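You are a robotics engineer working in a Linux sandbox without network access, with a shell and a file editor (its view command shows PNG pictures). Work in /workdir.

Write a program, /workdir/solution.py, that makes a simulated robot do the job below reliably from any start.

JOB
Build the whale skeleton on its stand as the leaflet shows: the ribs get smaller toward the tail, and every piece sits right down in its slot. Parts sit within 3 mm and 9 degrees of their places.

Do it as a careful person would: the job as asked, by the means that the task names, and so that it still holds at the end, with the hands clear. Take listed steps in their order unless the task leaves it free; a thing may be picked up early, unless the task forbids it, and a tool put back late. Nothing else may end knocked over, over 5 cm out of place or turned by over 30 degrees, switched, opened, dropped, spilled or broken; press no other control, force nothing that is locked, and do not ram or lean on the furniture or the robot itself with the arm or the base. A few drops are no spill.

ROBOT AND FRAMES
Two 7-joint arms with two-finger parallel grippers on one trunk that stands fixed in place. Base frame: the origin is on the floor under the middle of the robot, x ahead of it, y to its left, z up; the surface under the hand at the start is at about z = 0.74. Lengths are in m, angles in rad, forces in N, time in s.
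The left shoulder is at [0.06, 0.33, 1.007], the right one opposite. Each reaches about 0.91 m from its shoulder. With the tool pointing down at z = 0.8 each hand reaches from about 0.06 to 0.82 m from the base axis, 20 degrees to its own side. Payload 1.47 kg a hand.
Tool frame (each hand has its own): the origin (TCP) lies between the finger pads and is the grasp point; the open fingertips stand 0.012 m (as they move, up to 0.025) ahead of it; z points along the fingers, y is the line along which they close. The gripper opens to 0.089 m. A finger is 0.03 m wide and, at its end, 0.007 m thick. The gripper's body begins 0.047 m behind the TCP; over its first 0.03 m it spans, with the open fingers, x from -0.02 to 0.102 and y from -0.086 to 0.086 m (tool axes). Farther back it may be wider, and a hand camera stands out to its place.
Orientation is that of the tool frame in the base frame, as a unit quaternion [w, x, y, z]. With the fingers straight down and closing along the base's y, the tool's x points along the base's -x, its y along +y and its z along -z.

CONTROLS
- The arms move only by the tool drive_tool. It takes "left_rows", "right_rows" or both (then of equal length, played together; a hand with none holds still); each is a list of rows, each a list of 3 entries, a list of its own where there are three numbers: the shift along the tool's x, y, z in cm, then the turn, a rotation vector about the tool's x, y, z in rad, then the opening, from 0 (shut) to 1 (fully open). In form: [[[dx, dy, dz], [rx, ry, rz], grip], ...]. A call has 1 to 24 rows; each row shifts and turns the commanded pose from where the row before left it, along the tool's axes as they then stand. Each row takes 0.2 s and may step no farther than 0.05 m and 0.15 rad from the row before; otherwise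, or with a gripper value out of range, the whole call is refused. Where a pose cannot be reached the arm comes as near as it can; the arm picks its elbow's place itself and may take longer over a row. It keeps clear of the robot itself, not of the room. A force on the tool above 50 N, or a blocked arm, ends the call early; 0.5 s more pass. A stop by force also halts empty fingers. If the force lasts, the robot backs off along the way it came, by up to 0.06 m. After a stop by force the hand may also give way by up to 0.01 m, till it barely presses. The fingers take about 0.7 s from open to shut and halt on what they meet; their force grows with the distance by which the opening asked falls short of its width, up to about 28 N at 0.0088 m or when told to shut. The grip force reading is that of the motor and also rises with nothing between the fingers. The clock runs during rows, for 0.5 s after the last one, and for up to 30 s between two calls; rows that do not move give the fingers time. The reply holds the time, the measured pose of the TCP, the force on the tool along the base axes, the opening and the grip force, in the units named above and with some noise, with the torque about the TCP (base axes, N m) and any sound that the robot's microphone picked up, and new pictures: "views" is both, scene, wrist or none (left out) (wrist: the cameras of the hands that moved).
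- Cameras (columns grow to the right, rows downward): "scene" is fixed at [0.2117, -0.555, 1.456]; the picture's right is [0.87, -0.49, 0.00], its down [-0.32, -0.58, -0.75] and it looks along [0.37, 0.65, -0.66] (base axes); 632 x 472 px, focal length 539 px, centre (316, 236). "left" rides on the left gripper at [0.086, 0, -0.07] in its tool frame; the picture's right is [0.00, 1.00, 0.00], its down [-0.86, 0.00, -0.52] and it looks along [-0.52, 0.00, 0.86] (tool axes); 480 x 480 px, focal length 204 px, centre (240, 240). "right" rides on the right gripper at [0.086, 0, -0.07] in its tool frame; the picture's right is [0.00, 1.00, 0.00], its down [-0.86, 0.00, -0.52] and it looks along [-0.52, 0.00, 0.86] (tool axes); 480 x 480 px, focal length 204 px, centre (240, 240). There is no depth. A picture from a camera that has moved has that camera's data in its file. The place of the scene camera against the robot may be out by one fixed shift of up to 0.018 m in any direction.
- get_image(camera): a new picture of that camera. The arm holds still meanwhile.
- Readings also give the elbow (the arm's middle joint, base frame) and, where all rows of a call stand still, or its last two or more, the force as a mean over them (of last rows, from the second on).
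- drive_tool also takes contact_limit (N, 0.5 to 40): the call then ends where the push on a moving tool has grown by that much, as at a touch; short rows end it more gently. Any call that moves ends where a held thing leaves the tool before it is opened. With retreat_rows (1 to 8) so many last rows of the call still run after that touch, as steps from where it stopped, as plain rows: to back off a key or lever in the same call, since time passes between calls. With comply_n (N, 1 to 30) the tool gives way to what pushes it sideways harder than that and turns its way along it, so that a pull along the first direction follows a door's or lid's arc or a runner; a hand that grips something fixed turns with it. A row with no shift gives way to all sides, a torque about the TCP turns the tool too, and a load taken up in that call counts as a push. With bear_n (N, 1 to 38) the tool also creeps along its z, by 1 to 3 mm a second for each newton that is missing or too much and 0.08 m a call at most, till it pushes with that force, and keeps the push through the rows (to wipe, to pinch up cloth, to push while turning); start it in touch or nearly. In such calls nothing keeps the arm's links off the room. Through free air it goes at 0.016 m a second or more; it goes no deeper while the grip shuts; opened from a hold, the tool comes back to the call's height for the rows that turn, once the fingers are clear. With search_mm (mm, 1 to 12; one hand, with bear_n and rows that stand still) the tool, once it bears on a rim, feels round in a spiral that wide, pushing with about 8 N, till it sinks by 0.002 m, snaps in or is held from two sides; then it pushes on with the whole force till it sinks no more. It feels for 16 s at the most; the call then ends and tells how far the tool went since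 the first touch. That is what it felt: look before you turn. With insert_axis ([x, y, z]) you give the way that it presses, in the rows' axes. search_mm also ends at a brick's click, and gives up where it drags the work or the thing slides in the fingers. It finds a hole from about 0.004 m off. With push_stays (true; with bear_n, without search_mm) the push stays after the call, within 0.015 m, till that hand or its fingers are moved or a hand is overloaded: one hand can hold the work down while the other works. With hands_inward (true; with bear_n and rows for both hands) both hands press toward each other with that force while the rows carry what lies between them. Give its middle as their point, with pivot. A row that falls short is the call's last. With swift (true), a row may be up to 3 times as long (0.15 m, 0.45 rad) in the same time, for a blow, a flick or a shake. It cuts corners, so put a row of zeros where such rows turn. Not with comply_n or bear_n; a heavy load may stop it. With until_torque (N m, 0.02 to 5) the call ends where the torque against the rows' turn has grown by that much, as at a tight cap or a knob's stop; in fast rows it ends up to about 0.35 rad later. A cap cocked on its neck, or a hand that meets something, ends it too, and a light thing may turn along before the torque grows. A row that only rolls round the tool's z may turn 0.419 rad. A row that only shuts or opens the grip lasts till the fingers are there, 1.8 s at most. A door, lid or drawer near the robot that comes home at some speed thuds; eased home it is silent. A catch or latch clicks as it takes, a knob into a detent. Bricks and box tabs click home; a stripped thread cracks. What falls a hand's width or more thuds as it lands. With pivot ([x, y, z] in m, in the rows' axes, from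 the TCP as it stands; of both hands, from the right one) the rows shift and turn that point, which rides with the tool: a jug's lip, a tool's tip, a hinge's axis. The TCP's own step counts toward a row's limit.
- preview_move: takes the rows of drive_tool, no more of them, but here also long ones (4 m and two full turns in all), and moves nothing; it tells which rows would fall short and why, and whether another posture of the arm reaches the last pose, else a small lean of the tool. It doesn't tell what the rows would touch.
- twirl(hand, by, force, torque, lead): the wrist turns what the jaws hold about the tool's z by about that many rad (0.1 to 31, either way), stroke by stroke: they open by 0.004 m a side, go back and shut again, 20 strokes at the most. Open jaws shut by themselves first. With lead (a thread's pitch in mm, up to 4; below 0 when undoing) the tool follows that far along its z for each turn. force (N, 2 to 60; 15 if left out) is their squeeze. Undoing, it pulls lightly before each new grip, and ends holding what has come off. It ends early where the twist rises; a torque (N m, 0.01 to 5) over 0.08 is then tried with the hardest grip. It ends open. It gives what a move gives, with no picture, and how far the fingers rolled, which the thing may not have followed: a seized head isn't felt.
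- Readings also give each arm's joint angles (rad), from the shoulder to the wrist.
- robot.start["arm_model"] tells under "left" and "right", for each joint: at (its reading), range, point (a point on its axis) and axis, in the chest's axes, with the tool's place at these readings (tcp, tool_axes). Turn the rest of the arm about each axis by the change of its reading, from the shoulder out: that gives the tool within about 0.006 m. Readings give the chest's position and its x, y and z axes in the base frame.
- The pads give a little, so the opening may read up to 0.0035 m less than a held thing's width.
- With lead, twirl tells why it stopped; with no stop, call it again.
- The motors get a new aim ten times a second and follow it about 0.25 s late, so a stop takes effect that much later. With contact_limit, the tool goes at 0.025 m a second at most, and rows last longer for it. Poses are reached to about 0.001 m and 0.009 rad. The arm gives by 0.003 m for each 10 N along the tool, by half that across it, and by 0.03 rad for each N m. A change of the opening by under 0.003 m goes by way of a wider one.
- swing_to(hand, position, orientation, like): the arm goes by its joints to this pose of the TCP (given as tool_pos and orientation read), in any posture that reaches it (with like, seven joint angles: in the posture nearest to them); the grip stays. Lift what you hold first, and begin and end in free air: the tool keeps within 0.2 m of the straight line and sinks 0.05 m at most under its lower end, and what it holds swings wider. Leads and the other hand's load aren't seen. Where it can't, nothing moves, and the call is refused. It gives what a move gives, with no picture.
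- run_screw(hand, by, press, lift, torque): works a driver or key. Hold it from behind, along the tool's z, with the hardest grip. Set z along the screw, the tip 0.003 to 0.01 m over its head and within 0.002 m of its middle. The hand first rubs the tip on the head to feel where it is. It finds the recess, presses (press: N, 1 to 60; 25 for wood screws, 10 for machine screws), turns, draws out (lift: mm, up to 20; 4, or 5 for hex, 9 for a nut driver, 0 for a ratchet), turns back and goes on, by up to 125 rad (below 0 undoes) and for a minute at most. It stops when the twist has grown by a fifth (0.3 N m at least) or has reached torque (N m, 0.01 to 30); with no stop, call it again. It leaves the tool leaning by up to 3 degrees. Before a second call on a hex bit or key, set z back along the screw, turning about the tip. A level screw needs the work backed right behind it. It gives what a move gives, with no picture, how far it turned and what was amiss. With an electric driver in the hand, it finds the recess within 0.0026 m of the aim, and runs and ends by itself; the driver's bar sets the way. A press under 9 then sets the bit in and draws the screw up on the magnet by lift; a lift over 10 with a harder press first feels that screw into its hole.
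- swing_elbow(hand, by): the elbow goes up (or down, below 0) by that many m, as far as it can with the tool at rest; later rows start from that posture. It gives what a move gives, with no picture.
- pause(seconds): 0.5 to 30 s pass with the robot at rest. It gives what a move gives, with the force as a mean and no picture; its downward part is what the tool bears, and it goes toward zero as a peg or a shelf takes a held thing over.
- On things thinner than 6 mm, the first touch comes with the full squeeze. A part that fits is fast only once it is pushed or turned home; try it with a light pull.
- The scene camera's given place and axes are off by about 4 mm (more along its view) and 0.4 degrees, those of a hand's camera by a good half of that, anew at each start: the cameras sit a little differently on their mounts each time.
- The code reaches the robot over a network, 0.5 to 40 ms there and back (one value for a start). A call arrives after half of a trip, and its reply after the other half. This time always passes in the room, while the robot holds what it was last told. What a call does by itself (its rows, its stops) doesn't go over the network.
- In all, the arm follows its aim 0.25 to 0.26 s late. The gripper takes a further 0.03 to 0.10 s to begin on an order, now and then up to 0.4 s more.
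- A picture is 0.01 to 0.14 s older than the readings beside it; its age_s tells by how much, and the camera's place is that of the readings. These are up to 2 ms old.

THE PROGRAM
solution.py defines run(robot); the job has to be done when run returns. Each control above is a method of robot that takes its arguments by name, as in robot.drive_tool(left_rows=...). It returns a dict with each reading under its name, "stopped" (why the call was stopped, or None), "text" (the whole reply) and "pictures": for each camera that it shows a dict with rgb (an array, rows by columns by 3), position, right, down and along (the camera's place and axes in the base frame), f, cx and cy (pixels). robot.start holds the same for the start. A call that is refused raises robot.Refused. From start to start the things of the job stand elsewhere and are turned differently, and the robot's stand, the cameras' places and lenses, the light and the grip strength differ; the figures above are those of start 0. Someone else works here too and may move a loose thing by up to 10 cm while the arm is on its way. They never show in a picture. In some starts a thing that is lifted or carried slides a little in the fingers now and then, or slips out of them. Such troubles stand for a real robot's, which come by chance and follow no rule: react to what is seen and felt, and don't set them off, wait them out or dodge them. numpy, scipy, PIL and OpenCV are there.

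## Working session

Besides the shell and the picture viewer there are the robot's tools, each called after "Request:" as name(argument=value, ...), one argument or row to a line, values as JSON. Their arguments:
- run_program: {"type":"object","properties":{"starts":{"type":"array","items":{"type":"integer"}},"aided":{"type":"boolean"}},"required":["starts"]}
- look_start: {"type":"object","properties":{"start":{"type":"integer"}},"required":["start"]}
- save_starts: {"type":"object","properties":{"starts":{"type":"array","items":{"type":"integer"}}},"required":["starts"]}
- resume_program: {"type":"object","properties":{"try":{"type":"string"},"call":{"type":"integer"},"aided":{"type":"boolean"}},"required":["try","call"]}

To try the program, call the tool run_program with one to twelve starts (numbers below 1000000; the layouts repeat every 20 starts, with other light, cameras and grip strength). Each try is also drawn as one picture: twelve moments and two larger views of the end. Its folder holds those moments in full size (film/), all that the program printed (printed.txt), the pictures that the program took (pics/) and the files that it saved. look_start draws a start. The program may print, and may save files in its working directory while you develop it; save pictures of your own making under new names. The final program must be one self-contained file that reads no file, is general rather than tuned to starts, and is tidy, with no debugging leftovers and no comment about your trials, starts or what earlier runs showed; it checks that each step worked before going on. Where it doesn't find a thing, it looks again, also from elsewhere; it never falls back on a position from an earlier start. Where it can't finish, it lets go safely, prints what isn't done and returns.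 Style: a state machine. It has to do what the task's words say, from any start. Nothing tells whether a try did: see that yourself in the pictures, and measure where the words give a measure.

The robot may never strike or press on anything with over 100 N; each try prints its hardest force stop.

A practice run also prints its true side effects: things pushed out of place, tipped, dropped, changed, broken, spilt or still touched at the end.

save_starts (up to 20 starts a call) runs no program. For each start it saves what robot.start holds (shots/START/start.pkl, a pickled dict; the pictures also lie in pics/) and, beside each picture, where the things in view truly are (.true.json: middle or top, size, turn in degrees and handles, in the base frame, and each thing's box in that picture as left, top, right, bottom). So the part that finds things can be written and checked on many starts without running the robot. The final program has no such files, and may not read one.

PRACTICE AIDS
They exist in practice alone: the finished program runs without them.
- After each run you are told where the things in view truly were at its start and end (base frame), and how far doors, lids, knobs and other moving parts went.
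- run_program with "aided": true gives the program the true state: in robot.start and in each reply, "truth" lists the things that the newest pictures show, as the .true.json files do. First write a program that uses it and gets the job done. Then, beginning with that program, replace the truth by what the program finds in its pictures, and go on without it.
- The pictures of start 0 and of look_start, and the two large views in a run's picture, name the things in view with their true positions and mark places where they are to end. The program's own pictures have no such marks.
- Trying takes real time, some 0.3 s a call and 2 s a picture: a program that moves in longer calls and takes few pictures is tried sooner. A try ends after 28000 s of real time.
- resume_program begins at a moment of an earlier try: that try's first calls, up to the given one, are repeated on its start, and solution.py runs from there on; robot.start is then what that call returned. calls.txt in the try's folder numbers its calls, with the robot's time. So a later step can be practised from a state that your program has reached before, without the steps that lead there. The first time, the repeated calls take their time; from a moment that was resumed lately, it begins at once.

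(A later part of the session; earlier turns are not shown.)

```bash
cd /workdir; cat src/g_view.py src/h_fit.py
```

```text
# ---------------------------------------------------------------- pictures

OPPONENT = np.array([unit(np.array(row, float)) for row in ((1, 1, 1), (1, -1, 0), (1, 1, -2))], np.float32)


def sample(image, pixels, interpolation=cv2.INTER_LINEAR):
    """The image's values at a grid of places."""
    return cv2.remap(image, (pixels - 0.5).astype(np.float32), None, interpolation, borderMode=cv2.BORDER_REPLICATE)


def ramp(values, low, high):
    return np.clip((values - low) / (high - low), 0, 1)


def tones(rgb):
    """Per pixel, the logarithms of red over green, of green over blue, and of green."""
    red, green, blue = np.log(cv2.GaussianBlur(rgb, (0, 0), 0.6) + 4).transpose(2, 0, 1)
    return np.dstack([red - green, green - blue, green])


class View:
    """A picture from a hand's camera."""

    PALM_SLOPE = 0.73  # below this the gripper's body fills the picture

    def __init__(self, arm, picture):
        self.arm = arm
        axes = np.array([picture[key] for key in ('right', 'down', 'along')], float).T
        self.tool = frame(arm.pose[:3, 3], Rotation.from_matrix(axes @ CAMERA[:3, :3].T).as_matrix())
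        self.focal, self.centre = picture['f'], np.array([picture['cx'], picture['cy']])
        self.rgb = np.asarray(picture['rgb'], np.float32)
        self.fingers = hand_boxes(arm.width)[:14]
        self.limits = np.array([self.rgb.shape[1] - 4, self.centre[1] + self.PALM_SLOPE * self.focal])

    def camera(self, mount=None):
        return nudged(self.tool @ CAMERA, (self.arm.mount if mount is None else mount)[:6])

    @property
    def eye(self):
        return self.camera()[:3, 3]

    def project(self, points, mount=None):
        mount = self.arm.mount if mount is None else mount
        local = transform(invert(self.camera(mount)), points)
        return self.centre + self.focal * (1 + mount[6]) * local[..., :2] / np.maximum(local[..., 2:], 1.0)

    def rays(self, pixels):
        slopes = (pixels - self.centre) / (self.focal * (1 + self.arm.mount[6]))
        return np.c_[slopes, np.ones(len(slopes))] @ self.camera()[:3, :3].T

    def on_level(self, pixels, height):
        """Where the rays through the pixels meet a level plane."""
        rays = self.rays(pixels)
        return self.eye + rays * (height - self.eye[2]) / np.minimum(rays[:, 2:], -0.05)

    def behind_fingers(self, points):
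        eye = transform(invert(self.tool), self.eye)
        sight = transform(invert(self.tool), points)[:, None, None] - eye + 1e-9
        shares = (self.fingers - eye) / sight
        enter, leave = shares.min(axis=2).max(axis=2), shares.max(axis=2).min(axis=2)
        return ((enter < leave) & (enter < 1) & (leave > 0)).any(axis=1)

    def sees(self, points, pieces=()):
        """Which points are in the picture, with neither the hand nor one of the pieces in front."""
        pixels, eye = self.project(points), self.eye
        seen = ((pixels > 4) & (pixels < self.limits)).all(axis=1)
        seen[seen] = ~self.behind_fingers(points[seen])
        sights = unit(points - eye)
        for piece in pieces:
            to_middle = piece.middle - eye
            if not (seen & (np.linalg.norm(np.cross(sights, to_middle), axis=1) < piece.kind.radius)).any():
                continue
            inverse = invert(piece.pose)
            for plate in piece.kind.plates:
                seen[seen] = ~plate.blocks(transform(inverse, points[seen]), transform(inverse, eye))
        return seen

    def uncovered(self, pieces=()):
        """A mask of the pixels that show neither the hand nor one of the pieces."""
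        covered = np.zeros(self.rgb.shape[:2], np.uint8)
        covered[int(self.limits[1]):] = 1
        for corners in box_corners(self.fingers):
            cv2.fillConvexPoly(covered, cv2.convexHull(self.project(transform(self.tool, corners)).astype(np.int32)), 1)
        for piece in pieces:
            for plate in piece.kind.plates:
                for z in np.linspace(plate.bottom, plate.top, 4):
                    loops = [transform(piece.pose @ shift(z=z), np.pad(loop, ((0, 0), (0, 1)))) for loop in plate.loops]
                    cv2.fillPoly(covered, [self.project(loop).astype(np.int32) for loop in loops], 1)
        return cv2.dilate(covered, np.ones((3, 3)), borderValue=1) == 0

    def colours(self):
        """How much each pixel looks like each material, judged against the mat's tone."""
        red, yellow, light = (tones(self.rgb) - self.arm.mat_tone).transpose(2, 0, 1)
        pale = ramp(yellow - 0.73 * red + 0.06 * light, -0.25, -0.19)
        darker = cv2.morphologyEx(light, cv2.MORPH_BLACKHAT, cv2.getStructuringElement(cv2.MORPH_ELLIPSE, (41, 41)))
        grey = ramp(red - yellow, 0.08, 0.2) * ramp(red, 0.36, 0.3) * ramp(yellow, 0.06, 0.0)
        return {'mat': ramp(np.hypot(red, yellow), 0.16, 0.1),
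                'wood': ramp(red, 0.12, 0.26) * ramp(yellow, 0.02, 0.08) * pale,
                'stained': ramp(red, 0.26, 0.34) * (1 - pale),
                'black': np.maximum(grey, ramp(darker, 0.25, 0.7) * ramp(red + yellow, 0.6, 0.45))}

    def standing_out(self):
        """How much each pixel differs from its wider surroundings."""
        difference = tones(self.rgb) - tones(np.float32(cv2.medianBlur(np.uint8(self.rgb), 51)))
        return ramp(np.linalg.norm(difference * [3, 3, 1], axis=2), 0.12, 0.28)

    def covered_by(self, pose, half_size):
        """A mask of the pixels in which a level rectangle lies."""
        pixels = np.indices(self.rgb.shape[1::-1]).T.reshape(-1, 2) + 0.5
        inside = np.abs(transform(invert(pose), self.on_level(pixels, pose[2, 3]))[:, :2]) < half_size
        return inside.all(axis=1).reshape(self.rgb.shape[:2])

    def grain(self):
        """Per pixel, the products xx, xy and yy of the gradient, which level off at clear edges."""
        smooth = cv2.GaussianBlur(self.rgb, (0, 0), 0.6) @ OPPONENT.T * np.float32([0.5, 1.5, 1.5])
        x, y = (cv2.Sobel(smooth, cv2.CV_32F, *order, scale=1 / 8) for order in ((1, 0), (0, 1)))
        products = np.dstack([(a * b).sum(axis=2) for a, b in ((x, x), (x, y), (y, y))])
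        return products / (products[..., :1] + products[..., 2:] + (1.5 + 0.06 * smooth[..., :1]) ** 2)

# ---------------------------------------------------------------- fitting shapes to pictures

RANDOM = np.random.default_rng(0)
BRIGHTNESS_WEIGHT = {'wood': 0.4, 'black': 0.8, 'stained': 0.1}  # the base's edges have a dark bevel


def motions(steps):
    """A pose for each row of shifts and rotation vectors."""
    poses = np.tile(np.eye(4), (len(steps), 1, 1))
    poses[:, :3, :3], poses[:, :3, 3] = Rotation.from_rotvec(steps[:, 3:]).as_matrix(), steps[:, :3]
    return poses


def transform_each(poses, points):
    return points @ poses[:, :3, :3].swapaxes(1, 2) + poses[:, None, :3, 3]


class Leeway:
    """How far something may have moved: spreads along and about the axes of a pivot frame."""

    def __init__(self, pivot, shifts, turns):
        self.pivot = pivot
        self.spread = np.maximum(np.r_[shifts, np.radians(turns)], 1e-5)

    def motions(self, deviations):
        """The motions, in the robot's frame, for deviations that are counted in spreads."""
        return self.pivot @ motions(np.atleast_2d(deviations) * self.spread) @ invert(self.pivot)


class Outline:
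    """Points on those edges of a piece that a view shows, and where the picture has them."""

    SPACING = 2.5  # pixels

    def __init__(self, view, piece, others):
        self.view, self.colour = view, piece.kind.colour
        starts, ends = transform(piece.pose, piece.kind.edges[:2])
        first, second = piece.kind.edges[2:] @ piece.pose[:3, :3].T
        first_faces, second_faces = (((view.eye - starts) * normals).sum(axis=1) > 0 for normals in (first, second))
        outer = first_faces != second_faces
        shown = outer | first_faces & ((first * second).sum(axis=1) < 0.6)
        lengths = np.linalg.norm(view.project(ends) - view.project(starts), axis=1)
        counts = (np.minimum(lengths, 600) / self.SPACING).astype(int) * shown
        edge = np.repeat(np.arange(len(counts)), counts)
        share = (np.arange(len(edge)) - np.repeat(np.cumsum(counts) - counts, counts) + 0.5) / counts[edge]
        points = starts[edge] + share[:, None] * (ends - starts)[edge]
        seen = view.sees(points, others)
        self.points, self.edge, self.outer = points[seen], edge[seen], outer[edge[seen]]
        self.pixels = view.project(self.points)
        along, outward = (view.project(self.points + 0.01 * unit(direction)[self.edge]) - self.pixels
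                          for direction in (ends - starts, first + second))
        self.tangents = unit(along)
        normals = self.tangents[:, ::-1] * [1, -1]
        self.normals = normals * np.sign((normals * outward).sum(axis=1) + 1e-12)[:, None]

    def __len__(self):
        return len(self.points)

    def agreement(self, moves, step=1):
        """For each motion, how many of the points lie on edges of the right direction and colour."""
        pixels = self.view.project(transform_each(moves, self.points[::step]))
        normals, outer = self.normals[::step], self.outer[::step]
        x, y = normals.T
        edge = (sample(self.view.grain, pixels) * np.c_[1.5 * x * x - 0.5, 3 * x * y, 1.5 * y * y - 0.5]).sum(axis=2)
        inside, outside = (sample(self.view.colours[self.colour], pixels + side * outer[:, None] * normals)
                           for side in (-1.6, 1.6))
        return len(self) * (edge * (0.3 + 0.7 * inside) + 0.4 * (inside - outside) + 0.3 * (inside - 1)).mean(axis=1)

    def measure(self, reach):
        """Finds the picture's edge within reach pixels of each point, and how much to trust it."""
        steps = np.arange(-reach - 1, reach + 1.01, 0.25)
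        lines = self.pixels[:, None] + steps[:, None] * self.normals[:, None]
        profiles = sum(sample(self.view.rgb, lines + aside * self.tangents[:, None], cv2.INTER_CUBIC)
                       for aside in (-0.8, 0, 0.8)) / 3 @ OPPONENT.T * [BRIGHTNESS_WEIGHT[self.colour], 1, 1]
        slopes = np.linalg.norm(profiles[:, 6:] - profiles[:, :-6], axis=2)
        before, here, after, steps = slopes[:, :-2], slopes[:, 1:-1], slopes[:, 2:], steps[4:-4]
        peaks = np.where((here >= before) & (here > after), here * np.exp(-0.5 * (steps / (0.6 * reach)) ** 2), 0)
        best = np.arange(len(self)), peaks.argmax(axis=1)
        bend = np.minimum(before[best] - 2 * here[best] + after[best], -1e-6)
        offsets = steps[best[1]] + np.clip(0.125 * (before[best] - after[best]) / bend, -0.25, 0.25)
        self.found = self.pixels + offsets[:, None] * self.normals
        _, near = cKDTree(self.pixels).query(self.found, k=[min(k, len(self)) for k in range(1, 6)])
        parallel = np.abs((self.normals[near] * self.normals[:, None]).sum(axis=2)) > 0.8
        to_rival = np.abs(((self.found[:, None] - self.pixels[near]) * self.normals[near]).sum(axis=2))
        lead = np.where(parallel & (self.edge[near] != self.edge[:, None]), to_rival, 99).min(axis=1) - np.abs(offsets)
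        self.weights = (peaks[best] > 0) * ramp(here[best], 2, 10) * ramp(lead, 0, 2.5)

    def errors(self, move, mount=None):
        return ((self.view.project(transform(move, self.points), mount) - self.found) * self.normals).sum(axis=1)


def outlines_of(views, pieces, others=(), reach=None):
    outlines = [Outline(view, piece, [*pieces, *others]) for view in views for piece in pieces]
    outlines = [outline for outline in outlines if len(outline) > 3]
    for outline in outlines if reach else ():
        outline.measure(reach)
    return outlines


def robust_solve(errors, weights, start, tolerance):
    """Least squares on pixel errors, for unknowns that are counted in spreads of their prior."""
    unknowns = start.copy()
    first = errors(unknowns)
    jacobian = np.array([errors(unknowns + 1e-3 * step) - first for step in np.eye(len(start))]).T / 1e-3
    for _ in range(6):
        left = first + jacobian @ (unknowns - start)
        weighted = jacobian.T * weights / (1 + (left / tolerance) ** 2) / (0.25 + tolerance ** 2)
        information = weighted @ jacobian + np.eye(len(start))
        unknowns -= np.linalg.solve(information, weighted @ left + unknowns)
    return unknowns, np.linalg.inv(information)


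class Fit:
    """The one motion of some pieces, within a leeway, that best agrees with the views."""

    STRAYING = 0.004  # what a squared spread of deviation costs, against the share of agreeing points

    def __init__(self, views, pieces, leeway, others=(), tries=3):
        self.views, self.pieces, self.leeway = views, pieces, leeway
        self.others = [other for other in others if other not in pieces]
        results = [self.refine(start) for start in self.rough_starts(tries)]
        self.score, self.count, deviations, covariance = max(
            results, key=lambda result: result[0] - self.STRAYING * result[2] @ result[2])
        self.motion = leeway.motions(deviations)[0]
        self.pose = self.motion @ pieces[0].pose
        self.deviation = deviations * leeway.spread
        self.doubt = np.sqrt(np.diag(covariance)) * leeway.spread

    def rough_starts(self, count):
        """A few distinct deviations that agree best with the pictures."""
        outlines = outlines_of(self.views, self.pieces, self.others)
        points = np.vstack([outline.points for outline in outlines] + [self.leeway.pivot[:3, 3]])

        def ranked(pool):
            moves = self.leeway.motions(pool)
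            agreement = sum(outline.agreement(moves, 1 + len(points) // 500) for outline in outlines) / len(points)
            return pool[np.argsort(self.STRAYING * (pool ** 2).sum(axis=1) - agreement)]

        pool = RANDOM.normal(size=(500, 6)) * RANDOM.uniform(0.1, 1.5, (500, 1))
        for width in (0.35, 0.15):
            pool = ranked(pool)[:25]
            pool = np.vstack([pool, (pool + width * RANDOM.normal(size=(10, 25, 6))).reshape(-1, 6)])
        pool = ranked(pool)[:100]
        places = transform_each(self.leeway.motions(pool), points[::10])
        chosen = [0]
        for k in range(len(pool)):
            if len(chosen) < count and np.linalg.norm(places[chosen] - places[k], axis=2).mean(axis=1).min() > 1.5:
                chosen.append(k)
        return pool[chosen]

    def refine(self, deviations):
        def move(unknowns):
            return self.leeway.motions(unknowns)[0] @ invert(motion)

        for reach in (2.5, 1.75, 1.25):
            motion = self.leeway.motions(deviations)[0]
            moved = [Piece(piece.kind, motion @ piece.pose) for piece in self.pieces]
            outlines = outlines_of(self.views, moved, self.others, reach)
            if not outlines:
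                return 0.0, 0, np.zeros(6), np.eye(6)
            deviations, covariance = robust_solve(
                lambda unknowns: np.concatenate([outline.errors(move(unknowns)) for outline in outlines]),
                np.concatenate([outline.weights for outline in outlines]), deviations, reach / 4)
        count = sum(map(len, outlines))
        score = sum(outline.agreement(move(deviations)[None])[0] for outline in outlines) / (count + 10)
        return score, count, deviations, covariance


MOUNT_SPREAD = np.array([2.5, 2.5, 2.5, 0.004, 0.004, 0.004, 0.004])


def calibrate(views, arms, base):
    """Finds how the cameras sit on their mounts, with the base's pose. Tells the share of edge points that fit."""
    leeway, first_pose = Leeway(base.pose, (5, 5, 5), (0.02, 0.02, 3)), base.pose

    def unpack(unknowns):
        return leeway.motions(unknowns[:6])[0] @ first_pose, dict(zip(arms, unknowns[6:].reshape(-1, 7) * MOUNT_SPREAD))

    def errors(unknowns):
        pose, mounts = unpack(unknowns)
        return np.concatenate([outline.errors(pose @ invert(base.pose), mounts[outline.view.arm]) for outline in outlines])

    unknowns = np.concatenate([np.zeros(6)] + [arm.mount / MOUNT_SPREAD for arm in arms])
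    for reach in (6, 4, 3, 2, 1.5, 1.5):
        outlines = outlines_of(views, [base], (), reach)
        unknowns, _ = robust_solve(errors, np.concatenate([outline.weights for outline in outlines]), unknowns, reach / 4)
        share = np.mean(np.abs(errors(unknowns)) < 0.6)
        base.pose, mounts = unpack(unknowns)
        for arm in arms:
            arm.mount = mounts[arm]
    return share
```

```bash
cd /workdir; cat src/i_find.py dev/blind.py dev/load.py dev/recorder.py dev/layout.py
```

```text
# ---------------------------------------------------------------- finding things

TABLE_HEIGHT = 740.0  # roughly, as the task gives it


def largest_region(mask):
    labels, count = ndimage.label(mask)
    return labels == 1 + np.argmax(np.bincount(labels.ravel(), minlength=2)[1:]) if count else mask


def find_mat_tone(view):
    """The tone of the largest green patch in the picture; None if there is none."""
    tone = tones(view.rgb)
    lit = view.uncovered() & (tone[..., 2] > 3.2)
    if lit.sum() < 5000:
        return None
    patch = largest_region(lit & (tone[..., 0] < min(np.percentile(tone[lit, 0], 4) + 0.1, -0.08)))
    return np.median(tone[patch], axis=0) if patch.sum() > 4000 else None


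def level_map(views, colour, height, cell):
    """Points on a level plane within the arms' reach, and the share of the views that show the colour there."""
    points = np.mgrid[0:1100:cell, -900:900:cell, 0:1].transpose(1, 2, 3, 0)[:, :, 0] + height * UP
    votes, count = np.zeros((2, *points.shape[:2]))
    for view in views:
        pixels = view.project(points)
        usable = sample(np.float32(view.uncovered()), pixels) * (np.linalg.norm(points - view.eye, axis=2) < 750)
        votes += usable * sample(view.colours[colour], pixels)
        count += usable
    return points, votes / np.maximum(count, 0.9)


def bounding_rectangle(points):
    """The pose, with y along the longer sides and to the robot's left, and the half size of a box round level points."""
    middle, size, degrees = cv2.minAreaRect(np.float32(points[:, :2]))
    degrees = (degrees + 90 * (size[0] > size[1]) + 90) % 180 - 90
    return shift(*middle, points[0, 2]) @ turn('z', degrees), np.sort(size) / 2


class Mat:
    def __init__(self, pose, half_size):
        self.pose, self.half_size = pose, half_size


def find_mat(views, height):
    points, share = level_map(views, 'mat', height, 4)
    region = largest_region(ndimage.binary_opening(ndimage.binary_closing(share > 0.45, iterations=3), iterations=3))
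    return Mat(*bounding_rectangle(points[region])) if region.sum() > 4000 else None


def find_base(views, mat):
    """The base: the stained patch on the mat that best fits its shape; None if none does."""
    fits = []
    for view in views:
        points, share = level_map([view], 'stained', mat.pose[2, 3] + BASE_HEIGHT, 3)
        on_mat = (np.abs(transform(invert(mat.pose), points)[..., :2]) < mat.half_size + 20).all(axis=2)
        region = largest_region(ndimage.binary_opening(on_mat & (share > 0.4), iterations=2))
        if region.sum() > 1000:
            pose = bounding_rectangle(points[region])[0]
            fits.append(Fit(views, [Piece(BASE, pose)], Leeway(pose, (8, 10, 8), (0.02, 0.02, 3))))
    best = max(fits, key=lambda fit: fit.score, default=None)
    return Piece(BASE, best.pose) if best and best.score > 0.3 else None


class Rest:
    """A family of poses at rest: an attitude, how far it may tilt, and how high over the mat its lowest point may be."""

    def __init__(self, attitude, tilt, lift):
        self.attitude, self.tilt, self.lift = attitude, tilt, lift

    def orientations(self, count):
        yaws = Rotation.from_rotvec(RANDOM.uniform(0, 2 * np.pi, (count, 1)) * UP)
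        tilts = Rotation.from_rotvec(RANDOM.normal(0, np.radians(self.tilt), (count, 3)) * (1 - UP))
        return (yaws * tilts).as_matrix() @ self.attitude[:3, :3]


STANDING = Rest(ACROSS, 0, 0)
LYING = Rest(np.eye(4), 0, BASE_HEIGHT)
LEANING = Rest(np.eye(4), 15, BASE_HEIGHT)
ANYHOW = Rest(np.eye(4), 80, 150)


class Hull:
    """The cells of a box in which all views could have something of one colour, other than the known pieces."""

    CELL = 2.5

    def __init__(self, views, colour, mat, floor, half_size, height, known):
        self.mat = mat
        self.corner = floor @ shift(*-half_size) @ np.diag([self.CELL] * 3 + [1])
        shape = (np.r_[2 * half_size, height] / self.CELL).astype(int)
        cells = np.indices(shape, np.int16).reshape(3, -1).T
        misses, count = np.zeros((2, len(cells)), np.float32)
        for view in views:
            pixels = view.project(transform(self.corner, cells + 0.5))
            column, row = np.clip(pixels, 0, np.array(view.rgb.shape[1::-1]) - 1).astype(int).T
            usable = view.uncovered([piece for piece in known if piece.kind.colour == colour])[row, column]
            evidence = view.colours[colour] * np.maximum(view.covered_by(mat.pose, mat.half_size - 5), view.standing_out)
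            misses += usable * (1 - evidence[row, column])
            count += usable
            alive = misses < 4
            cells, misses, count = cells[alive], misses[alive], count[alive]
        self.cells = np.zeros(shape, np.float32)
        self.cells[tuple(cells.T)] = np.exp(-(misses / (0.5 + 0.08 * count)) ** 2) * ramp(count, 1, 3)
        for piece in known:
            self.clear(piece)

    def index(self, points):
        cells = np.floor(transform(np.linalg.inv(self.corner), points)).astype(int)
        inside = ((cells >= 0) & (cells < self.cells.shape)).all(axis=-1)
        return tuple(np.moveaxis(cells * inside[..., None], -1, 0)), inside

    def clear(self, piece):
        """Takes a piece, and a little round it, out of the hull."""
        taken = np.zeros(self.cells.shape, bool)
        taken[self.index(transform(piece.pose, piece.kind.surface))[0]] = True
        self.cells[ndimage.maximum_filter(taken, 3)] = 0

    def candidates(self, kind, rest, count):
        """Distinct poses of one family in which the kind fills the hull best."""
        filled = transform(self.corner, np.argwhere(self.cells > 0.5) + 0.5)
        if len(filled) < 10:
            return []
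        smooth = ndimage.gaussian_filter(self.cells, 0.6)
        inner, outer = template(kind, rest)

        def fill(poses, points):
            index, inside = self.index(transform_each(poses, points))
            return (smooth[index] * inside).mean(axis=1)

        def scores(poses):
            lowest = transform_each(poses, kind.edges[0])[..., 2].min(axis=1) - self.mat.pose[2, 3]
            misplaced = np.maximum(0, np.maximum(-lowest - 1, lowest - rest.lift - 1))
            return fill(poses, inner) - 0.7 * fill(poses, outer) - 0.05 * misplaced

        poses = np.tile(np.eye(4), (300000, 1, 1))
        poses[:, :3, :3] = RANDOM.choice(rest.orientations(20000), len(poses))
        poses[:, :3, 3] = RANDOM.choice(filled, len(poses)) - (poses[:, :3, :3] @ RANDOM.choice(inner, len(poses))[..., None])[..., 0]
        if rest is STANDING:
            poses[:, 2, 3] = self.mat.pose[2, 3] - kind.surface[:, 1].min()
        for points, keep in ((inner[:6], 40000), (inner[6:26], 8000)):
            poses = poses[np.argsort(-fill(poses, points))[:keep]]
        poses = poses[np.argsort(-scores(poses))[:300]]
        best = scores(poses)
        freedom = np.array([0.7, 0.7, 0.7 * (rest.lift > 0), *np.array([rest.tilt > 0, rest.tilt > 0, 1]) / kind.radius])
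        for width in np.geomspace(3, 0.7, 40):
            steps = motions(width * freedom * RANDOM.normal(size=(len(poses), 6)) * (RANDOM.random((len(poses), 6)) < 0.6))
            middles = transform_each(poses, kind.middle[None])[:, 0]
            steps[:, :3, 3] += middles - (steps[:, :3, :3] @ middles[..., None])[..., 0]
            trial_scores = scores(steps @ poses)
            better = trial_scores > best
            poses[better], best[better] = (steps @ poses)[better], trial_scores[better]
        chosen = []
        for pose in poses[np.argsort(-best)[:np.sum(best > 0.2)]]:
            if len(chosen) < count and all(mismatch(kind, pose, other) > 5 for other in chosen):
                chosen.append(pose)
        return chosen


def template(kind, rest):
    """Points on a piece and points just round it, without those that rails would hide."""
    plate = kind.plates[0]
    rim, normals = plate.rim(2.0)
    band = rim + 5 * normals
    band = band[cKDTree(rim).query(band)[0] > 4]
    lowest = rim[:, 1].min() + RAIL_HEIGHT if rest is STANDING else -np.inf
    return (np.pad(RANDOM.choice(points[points[:, 1] > lowest], 70), ((0, 0), (0, 1))) for points in (plate.inside(1.0), band))


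def mismatch(kind, first, second):
    """How far the corners of a piece move between two poses, as the root of the mean square."""
    corners = kind.edges[0]
    return min(np.sqrt(np.mean(np.sum((transform(first @ twin, corners) - transform(second, corners)) ** 2, axis=1)))
               for twin in kind.twins)


def fit_loose(views, piece, shifts, turns, others):
    """Fits a piece that is not held, in the views nearest to it."""
    nearest = sorted((view for view in views if view.sees(piece.middle[None])[0]),
                     key=lambda view: np.linalg.norm(view.eye - piece.middle))[:8]
    return Fit(nearest, [piece], Leeway(frame(piece.middle), shifts, turns), others)


def find_piece(views, hull, kind, known, rests):
    """A piece of one kind in the hull, checked against the edges in the views; None if there is none."""
    yaw = np.degrees(3 / kind.radius) + 1
    fits = []
    for rest in rests:
        tilt = 1.5 if rest is STANDING else 2 * yaw
        for pose in hull.candidates(kind, rest, 4):
            piece = Piece(kind, pose)
            rails = [rails_of(piece)] if rest is STANDING else []
            fit = fit_loose(views, piece, (3, 3, 4 if rest.lift else 1), (tilt, tilt, yaw), known + rails)
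            facing = sum(abs(unit(view.eye - piece.middle) @ fit.pose[:3, 2]) > 0.25 for view in fit.views)
            print('      dbg', kind.name, rest.tilt, rest.lift, round(fit.score, 2), fit.count, fit.pose[:3, 3])
            if fit.count > 100 and facing and not any(
                    other.kind is kind and mismatch(kind, fit.pose, other.pose) < 4 for other in known):
                fits.append(fit)
                if fit.score > 0.62 and rest is STANDING:
                    break
        if any(fit.score > 0.62 for fit in fits):
            break
    best = max(fits, key=lambda fit: fit.score, default=None)
    return Piece(kind, best.pose) if best and best.score > 0.5 else None

np.set_printoptions(suppress=True,precision=1,linewidth=200)
def blind(robot):
    arms=[Arm(robot,'left'),Arm(robot,'right')]
    T=robot.start['truth'];M=None
    for t in T:
        if t['name']=='whale spine': M=(round(t['centre'][0]*1000-150),round(t['centre'][1]*1000+35))
        if t['name']=='flipper piece': M=(round(t['centre'][0]*1000-90),round(t['centre'][1]*1000+130))
    print('M',M);robot.note('M',M)
    mat,half,base,P=known_layout(M);rails=known_rails(P);spine=None
    def space(skip=None): return Space(mat,half,np.vstack([rails,transform(base,BASE.surface)]+[transform(q.pose,q.kind.surface) for q in P if q is not skip]))
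    def park(a):
        goal=pointing_down((330,440 if a.side=='left' else -440,1060),0)
        if max(apart(a.pose,goal))<20: return
        if a.pose[2,3]<990:
            r=find_route(space(),a.chain,a.aim,goal,a.opening)
            if r: print('park',a.follow(r,45));return
        if not a.swing(goal):
            r=find_route(space(),a.chain,a.aim,goal,a.opening);print('park refused',r and a.follow(r,45))
    def snap(a,tag,near=None):
        robot.get_image(camera=a.side);robot.note('pic',tag,a.side)
        if near is not None:
            T=[t for t in robot.truth if near.kind.name in t['name']]
            for t in sorted(T,key=lambda t:np.linalg.norm(np.array(t['centre'])*1000-a.pose[:3,3]))[:1]+[t for t in robot.truth if 'spine' in t['name'] and near.kind is not SPINE and t['tilt']]: print('   T',tag,t['name'],t['centre'],t['yaw'],t['tilt'],t['foot_top_z'],'tcp',a.pose[:3,3])
    def look(a,eye,target,tag,**kw):
        r=find_lookout(space(),a,np.array(eye,float),target,**kw)
        if not r: print('no lookout',tag,a.side,eye);return False
        e=a.follow(r,45)
        if e!='done': print('look',tag,e,a.posture)
        snap(a,tag);return True
    for a in arms: park(a)
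    for a,sg in zip(arms,(1,-1)):
        if not a.swing(pointing_down((400,sg*120,1120),sg*90)): print('overview refused')
        snap(a,'overview')
        B=lambda *p:transform(base,np.array(p,float))
        for eye,tg,pit in (((0,90,205),(0,0,0),(0,)),((70,0,205),(0,0,0),(0,)),((0,-90,205),(0,0,0),(0,)),((-10,0,230),(0,0,0),(25,)),((-30,sg*190,190),(0,0,0),(-25,))):
            look(a,B(*eye),B(*tg),'cal',pitches=pit)
        for x,y in ((-110,100),(110,100),(110,290),(-110,290)):
            look(a,transform(mat,np.array([x,sg*y,250.])),transform(mat,np.array([0,sg*y,0.])),'survey')
        park(a)
    for st in leaflet_steps():
        print('=====',st.name)
        p=[p for p in P if p.kind is st.kind and p.step is None][0];p.step=st
        seat=(spine if st.on_spine else base)@st.seat;D=st.kind.depth
        sp=space(p);g=choose_grasp(sp,arms,p,[seat@t for t in st.kind.twins],D)
        if not g: print('NO GRASP');continue
        a=g.arm;robot.note('piece',st.name,p.pose,g.tool,g.goal,a.side)
        for o in arms:
            if o is not a: park(o)
        take,put=p.pose@g.tool,g.goal@g.tool
        a.opening=g.opening
        for tag,pose in (('top',take@shift(-60,0,-HOVER-15)),('hover',take@shift(z=-HOVER))):
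            r=find_route(space(),a.chain,a.aim,pose,a.opening)
            if not r: print('no route',tag);continue
            e=a.follow(r,40);snap(a,tag,p if tag=='hover' else None)
            if e!='done': print(tag,e)
        a.follow([take@shift(z=-28)],12);e=a.follow([take],4,contact_limit=5);a.set_opening(0)
        print('grip',a.side,e,'w',a.width,'q',np.round(a.posture*57.3),'err',a.pose[:3,3]-take[:3,3]);snap(a,'grip',p)
        def lost(where):
            print('LOST',where,a.pose[:3,3]);snap(a,'lost',p);robot.note('lost',where,a.pose);at=a.pose[:3,3]*[1,1,0]
            a.set_opening(60);a.follow([raised(a.aim,20)]);P.remove(p)
            for d in ((0,0),(90,0),(0,90),(0,-90),(-90,0)): look(a,at+[*d,1040],at+[0,0,760],'seek')
            print([(t['name'],t['centre'],t['tilt']) for t in robot.truth if t['tilt']>3])
        if abs(a.width-g.width)>3.5: lost('empty')
        else:
          while True:
            held=transform(invert(g.tool),p.kind.surface[::3])
            if a.follow([raised(take,LIFT)],5)=='lost': lost('lift');break
            r=find_route(sp,a.chain,a.aim,raised(put,D+ABOVE),g.width,held)
            e=a.follow(r[:-1]+[raised(put,D+ABOVE+6)],22)
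            if e=='done': e=a.follow([r[-1]],3)
            if e=='lost': lost('carry');break
            if e!='done': print('carry',e)
            snap(a,'above',p);print('   err',a.pose[:3,3]-r[-1][:3,3],'q',np.round(a.posture*57.3))
            if st.kind is LEG:
                e=a.follow([raised(put,-3)],2,contact_limit=4)
                if a.pose[2,3]-put[2,3]>6 and e!='lost':
                    rep=robot.drive_tool(**{a.side+'_rows':[[[0,0,0],[0,0,0],0]]*2},bear_n=6,search_mm=3);a.read(rep);a.aim=a.pose;print('   searched')
            elif st.kind in FLAT_KINDS:
                e=a.follow([raised(put,D-3.5)],1.5,contact_limit=4);snap(a,'engaged',p);print('   err',a.pose[:3,3]-put[:3,3])
                if e!='lost':
                    sp_t=[t for t in robot.truth if 'spine' in t['name']]
                    if not sp_t or sp_t[0]['tilt']==0: e=a.follow([raised(put,3)],1.5,contact_limit=4)
            else:
                e=a.follow([raised(put,6)],2,contact_limit=4);snap(a,'engaged',p)
                if e=='done': e=a.follow([raised(put,2)],2,contact_limit=4)
            print('   insert',e,'short by',round(a.pose[2,3]-put[2,3],1))
            if e=='lost': lost('insert');break
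            snap(a,'seated',p)
            a.set_opening(g.width+EASE);a.follow([raised(a.aim,28)],4);a.follow([raised(a.aim,25)],12);p.pose=seat;snap(a,'done',p)
            break
        if st.kind is SPINE:
            spine=seat
            if p not in P: print('spine lost');return
            look(a,transform(base,np.array([-120,40,230.])),transform(base,np.array([0,40,90.])),'spine')
            look(a,transform(base,np.array([0,0,290.])),transform(base,np.array([0,0,90.])),'spine')
        if st.kind is LEG and p not in P: print('leg lost');return
    for eye,tg in (((-130,100,220),(0,100,90)),((-130,-100,220),(0,-100,90)),((0,0,300),(0,0,90)),((110,-60,230),(0,-60,90))):
        look(a,transform(base,np.array(eye,float)),transform(base,np.array(tg,float)),'final')
    park(a)
def run(robot):
    rec=Recorder(robot)
    try: blind(rec)
    finally: rec.save();print('calls',len(rec.log),'real',rec.log[-1][3])
import glob,pickle,time,sys,os
for _f in sorted(glob.glob('/workdir/src/[a-y]_*.py')): exec(compile(open(_f).read(),_f,'exec'))
exec(open('/workdir/dev/layout.py').read())
np.set_printoptions(suppress=True,precision=2,linewidth=200)
def unpack(r):
    if isinstance(r,dict) and r.get('pictures'):
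        r=dict(r);r['pictures']={k:dict(p,rgb=cv2.imdecode(p['rgb'],1)) for k,p in r['pictures'].items()}
    return r
def getlog(run): return pickle.load(open(glob.glob(f'/workdir/runs/{run}*')[0]+'/log.pkl','rb'))
def rpose(r,h):
    w,x,y,z=r[h+'_orientation'];return frame(np.array(r[h+'_tool_pos'])*1000,Rotation.from_quat([x,y,z,w]).as_matrix())
def pics(run):
    "list of dicts: tag, side, picture, last reply, piece note, truth"
    log,notes=getlog(run);out=[];piece=None
    for n in notes:
        if n[1]=='piece': piece=n[2:]
        if n[1]=='pic':
            i=n[0]-1;last=[l[2] for l in log[:i] if isinstance(l[2],dict) and 't' in l[2]][-1]
            out.append(dict(i=i,tag=n[2],side=n[3],raw=log[i][2],last=last,piece=piece,truth=log[i][2].get('truth')))
    return out,log[0][2],notes
def rgb_of(p): return cv2.imdecode(p['raw']['pictures'][p['side']]['rgb'],1)
def bright(im,g=0.7): return (255*(im/255.)**g).astype(np.uint8)
def sheet(ims,n,path='/workdir/tmp/a.png',scale=1):
    ims=[cv2.resize(i,None,fx=scale,fy=scale,interpolation=cv2.INTER_AREA if scale<1 else cv2.INTER_CUBIC) for i in ims]
    while len(ims)%n: ims.append(ims[0]*0)
    cv2.imwrite(path,np.vstack([np.hstack(ims[i:i+n]) for i in range(0,len(ims),n)])[...,::-1])
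class FakeArm:
    def __init__(s,side): s.side=side;s.mount=np.zeros(7)
class Data:
    def __init__(s,run):
        s.P,s.start,s.notes=pics(run);s.arms={h:FakeArm(h) for h in ('left','right')};s.cache={}
        s.M=[n[2] for n in s.notes if n[1]=='M'][0]
        s.mat,s.half,s.base,s.pieces=known_layout(s.M)
    def idx(s,*tags): return [k for k,p in enumerate(s.P) if p['tag'] in tags]
    def view(s,k):
        if k not in s.cache:
            p=s.P[k];a=s.arms[p['side']];a.pose=rpose(p['last'],a.side);a.width=p['last'][a.side+'_gripper_width']*1000
            s.cache[k]=View(a,dict(p['raw']['pictures'][a.side],rgb=rgb_of(p)))
        return s.cache[k]
def overlay(v,pieces,z=2,others=(),crop=None,g=0.6):
    im=cv2.resize(bright(v.rgb,g),None,fx=z,fy=z,interpolation=cv2.INTER_CUBIC);allp=[]
    for p in pieces:
        A,B,n1,n2=p.kind.edges;eye=transform(invert(p.pose),v.camera()[:3,3])
        f1=((eye-A)*n1).sum(1)>0;f2=((eye-A)*n2).sum(1)>0
        for a,b,s1,s2,m1,m2 in zip(A,B,f1,f2,n1,n2):
            if not(s1!=s2 or (s1 and m1@m2<0.6)): continue
            X=transform(p.pose,np.linspace(a,b,int(np.linalg.norm(b-a)*1.0)+2));X=X[v.sees(X,list(pieces)+list(others))]
            uv=(v.project(X)*z).astype(int);im[uv[:,1],uv[:,0]]=(255,0,0) if s1!=s2 else (0,120,255);allp.append(uv)
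    if crop:
        u=np.vstack(allp) if allp and sum(map(len,allp)) else np.array([[240*z,240*z]]);c=np.clip((u.min(0)+u.max(0))//2,crop//2,480*z-crop//2);im=im[c[1]-crop//2:c[1]+crop//2,c[0]-crop//2:c[0]+crop//2]
    return im
def prep(D):
    for side,a in D.arms.items():
        v=[D.view(k) for k in D.idx('overview') if D.P[k]['side']==side][0];t=tones(v.rgb)[:380].reshape(-1,3);a.mat_tone=np.median(t[(t[:,0]<-0.15)&(t[:,2]>3.5)],axis=0)
    base=Piece(BASE,D.base@shift(1.5,-1,1.5)@turn('z',0.7));V=[D.view(k) for k in D.idx('cal','survey')]
    q=calibrate(V,list(D.arms.values()),base);D.fitbase=base;return q
def dev6(a,b):
    s=offset(frame(a[:3,3],a[:3,:3]),b);return np.r_[b[:3,3]-a[:3,3],np.degrees(a[:3,:3]@s[3:])]
def state_at(D,k):
    "pieces as the blind run believed them at picture k: (others incl. base and rails, current piece at its rack, note)"
    i=D.P[k]['i'];ps=[Piece(p.kind,p.pose) for p in D.pieces];cur=None;note=None;R=[rails_of(p) for p in ps if p.kind not in FLAT_KINDS]
    for n in D.notes:
        if n[0]>i+1: break
        if n[1]=='piece' and n[0]<=i:
            if cur is not None and cur in ps: cur.pose=note[5];cur.step=note[2]
            cur=min(ps,key=lambda p:np.abs(p.pose-n[3]).sum());note=n
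        if n[1]=='lost' and cur in ps: ps.remove(cur)
    return [p for p in ps if p is not cur]+[D.fitbase]+R,cur,note

import pickle as _pickle, time as _time
class Recorder:
    """dev only: logs calls and replies"""
    def __init__(s,robot):
        s._r=robot;s.start=robot.start;s.Refused=robot.Refused;s.log=[('start',{},s._pack(robot.start),0)];s.t0=_time.time();s.notes=[];s.truth=robot.start.get('truth')
    def _pack(s,r):
        r=dict(r)
        if r.get('pictures'): r['pictures']={k:dict(p,rgb=cv2.imencode('.png',p['rgb'])[1]) for k,p in r['pictures'].items()}
        return r
    def note(s,*a): s.notes.append((len(s.log),)+a)
    def __getattr__(s,name):
        def call(**kw):
            try: r=getattr(s._r,name)(**kw)
            except s.Refused as e:
                s.log.append((name,kw,str(e),_time.time()-s.t0));raise
            s.log.append((name,kw,s._pack(r),_time.time()-s.t0))
            if 'truth' in r and r.get('pictures'): s.truth=r['truth']
            return r
        return call
    def save(s): _pickle.dump((s.log,s.notes),open('log.pkl','wb'))

MS={0:(500,150),1:(450,0),2:(500,0),3:(600,150),4:(550,50),5:(550,50),6:(400,100),7:(400,-50),8:(500,50),9:(500,0),10:(500,100),11:(450,0),12:(550,100),13:(450,100),14:(500,50),15:(500,100),16:(550,0),17:(450,100),18:(550,0),19:(450,-50)}
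def known_layout(M):
    mx,my=M;P=[]
    def up(kind,x,y): P.append(Piece(kind,shift(mx+x,my+y,749-kind.surface[:,1].min())@ALONG))
    for k,L in ((LEG,[(90,120),(90,45)]),(SPINE,[(150,-40)]),(FLIPPERS,[(90,-130)]),(LARGE_RIB,[(-110,300),(-30,210),(50,300)]),(MEDIUM_RIB,[(-30,305),(50,205)]),(SMALL_RIB,[(-110,205),(130,260)]),(WIDE_BONE,[(-120,110),(-120,-40),(-120,-115)]),(NARROW_BONE,[(-120,35),(-120,-185)])):
        for x,y in L: up(k,x,y)
    for k,x in ((FLUKE,-85),(SKULL,26.5),(JAW,125)): P.append(Piece(k,shift(mx+x,my-345,761.5)))
    return shift(mx,my-10,749),np.array([170,390.]),shift(mx-15,my-40,771),P
def known_rails(P):
    out=[]
    for p in P:
        if p.kind in FLAT_KINDS: continue
        x0,x1=p.kind.surface[:,0].min()-8,p.kind.surface[:,0].max()+8;y=p.kind.surface[:,1].min()+10
        out.append(transform(p.pose,np.array([(x,y,z) for x in np.arange(x0,x1,4) for z in (-9,-3.5,3.5,9)])))
    return np.vstack(out)
```

```bash
cd /workdir; cat tmp/v8.py; echo ------; cat tmp/v10.py; echo -----; cat tmp/v11.py; ls runs; ls runs/013_start3 | head -20
```

```text
exec(open('/workdir/dev/load.py').read())
for run in sys.argv[1:]:
    D=Data(run);t=time.time()
    OV=[D.view(k) for k in D.idx('overview')]
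    for v in OV: v.arm.mat_tone=find_mat_tone(v)
    mat=find_mat(OV,740);base=find_base(OV,mat)
    V=[D.view(k) for k in D.idx('cal','survey')]
    print(calibrate(V,list(D.arms.values()),base),dev6(D.base,base.pose))
    mat=find_mat(V+OV,base.pose[2,3]-22)
    known=[base];H={c:Hull(V,c,mat,mat.pose,mat.half_size,130,known) for c in ('wood','black')};print(time.time()-t)
    for kind in sorted([s.kind for s in leaflet_steps()],key=lambda k:-k.radius):
        f=find_piece(V,H[kind.colour],kind,known,[LYING] if kind in FLAT_KINDS else [STANDING])
        if f: known.append(f);H[kind.colour].clear(f)
        print(kind.name,f and round(min(mismatch(kind,f.pose,p.pose) for p in D.pieces if p.kind is kind),1),round(time.time()-t,1))
------
exec(open('/workdir/dev/load.py').read())
D=Data(sys.argv[1]);prep(D);ims=[]
for k in D.idx('above','engaged','spine'):
    v=D.view(k);known,cur,note=state_at(D,k);tag=D.P[k]['tag'];t=time.time()
    if tag=='spine': cur.pose=note[5];cur.step=1;known.append(cur);held=[]
    else:
        g=[j for j in D.idx('grip') if j<k][-1];held=[Piece(cur.kind,v.tool@invert(D.view(g).tool)@cur.pose)]
    fb=Fit([v],[D.fitbase],Leeway(D.fitbase.pose,(2,2,.3),(0,0,1)),known+held)
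    s=f"{k} {v.arm.side[0]} {tag:7} {note[2][:22]:22} base {fb.deviation[:2]} {np.degrees(fb.deviation[5]):.2f} s{fb.score:.2f} n{fb.count}"
    sp=[p for p in known if p.kind is SPINE and p.step]
    if sp:
        W=sp+[p for p in known if p.step and p.kind not in (LEG,SPINE)+FLAT_KINDS]
        piv=D.base@shift(z=100)
        f=Fit([v],sp,Leeway(piv,(1,1,.4),(.05,.5,.4)),known+held,1);s+=f" | spine {f.deviation[:3]} {np.degrees(f.deviation[5]):.2f} s{f.score:.2f} n{f.count}"
        y=transform(invert(D.base),v.tool[:3,3])[1]
        if abs(y)>63:
            f=Fit([v],W,Leeway(D.base@shift(0,np.sign(y)*63,91),(.5,.3,.2),(3,.3,.3)),known+held);s+=f" | pitch {np.degrees(f.deviation[3]):.2f}±{np.degrees(f.doubt[3]):.2f} s{f.score:.2f} n{f.count} T{[q['tilt'] for q in D.P[k]['truth'] if 'spine' in q['name']]}"
    if held and tag=='above':
        f=Fit([v],held,Leeway(v.tool@shift(z=15),(.6,.3,3),(.5,1.5,.7)),known);s+=f"\n          hand {f.deviation[:3]} {np.degrees(f.deviation[3:])} s{f.score:.2f} n{f.count} doubt {f.doubt[:3]}"
    print(s,round(time.time()-t,1))
-----
exec(open('/workdir/dev/load.py').read())
D=Data('013_start7');prep(D);ims=[]
for k in (60,44,145):
    v=D.view(k);known,cur,note=state_at(D,k)
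    ims.append(overlay(v,[D.fitbase]+[p for p in known if p.kind is SPINE],2,known)[:720,240:720])
sheet(ims,3)
002_start1
003_start6
004_start6
005_start4
006_start4
007_start4
008_start4
009_start4
010_start4
011_start4
012_start4
013_start3
013_start7
calls.txt
film
film.png
log.pkl
pics
printed.txt
solution.py
```

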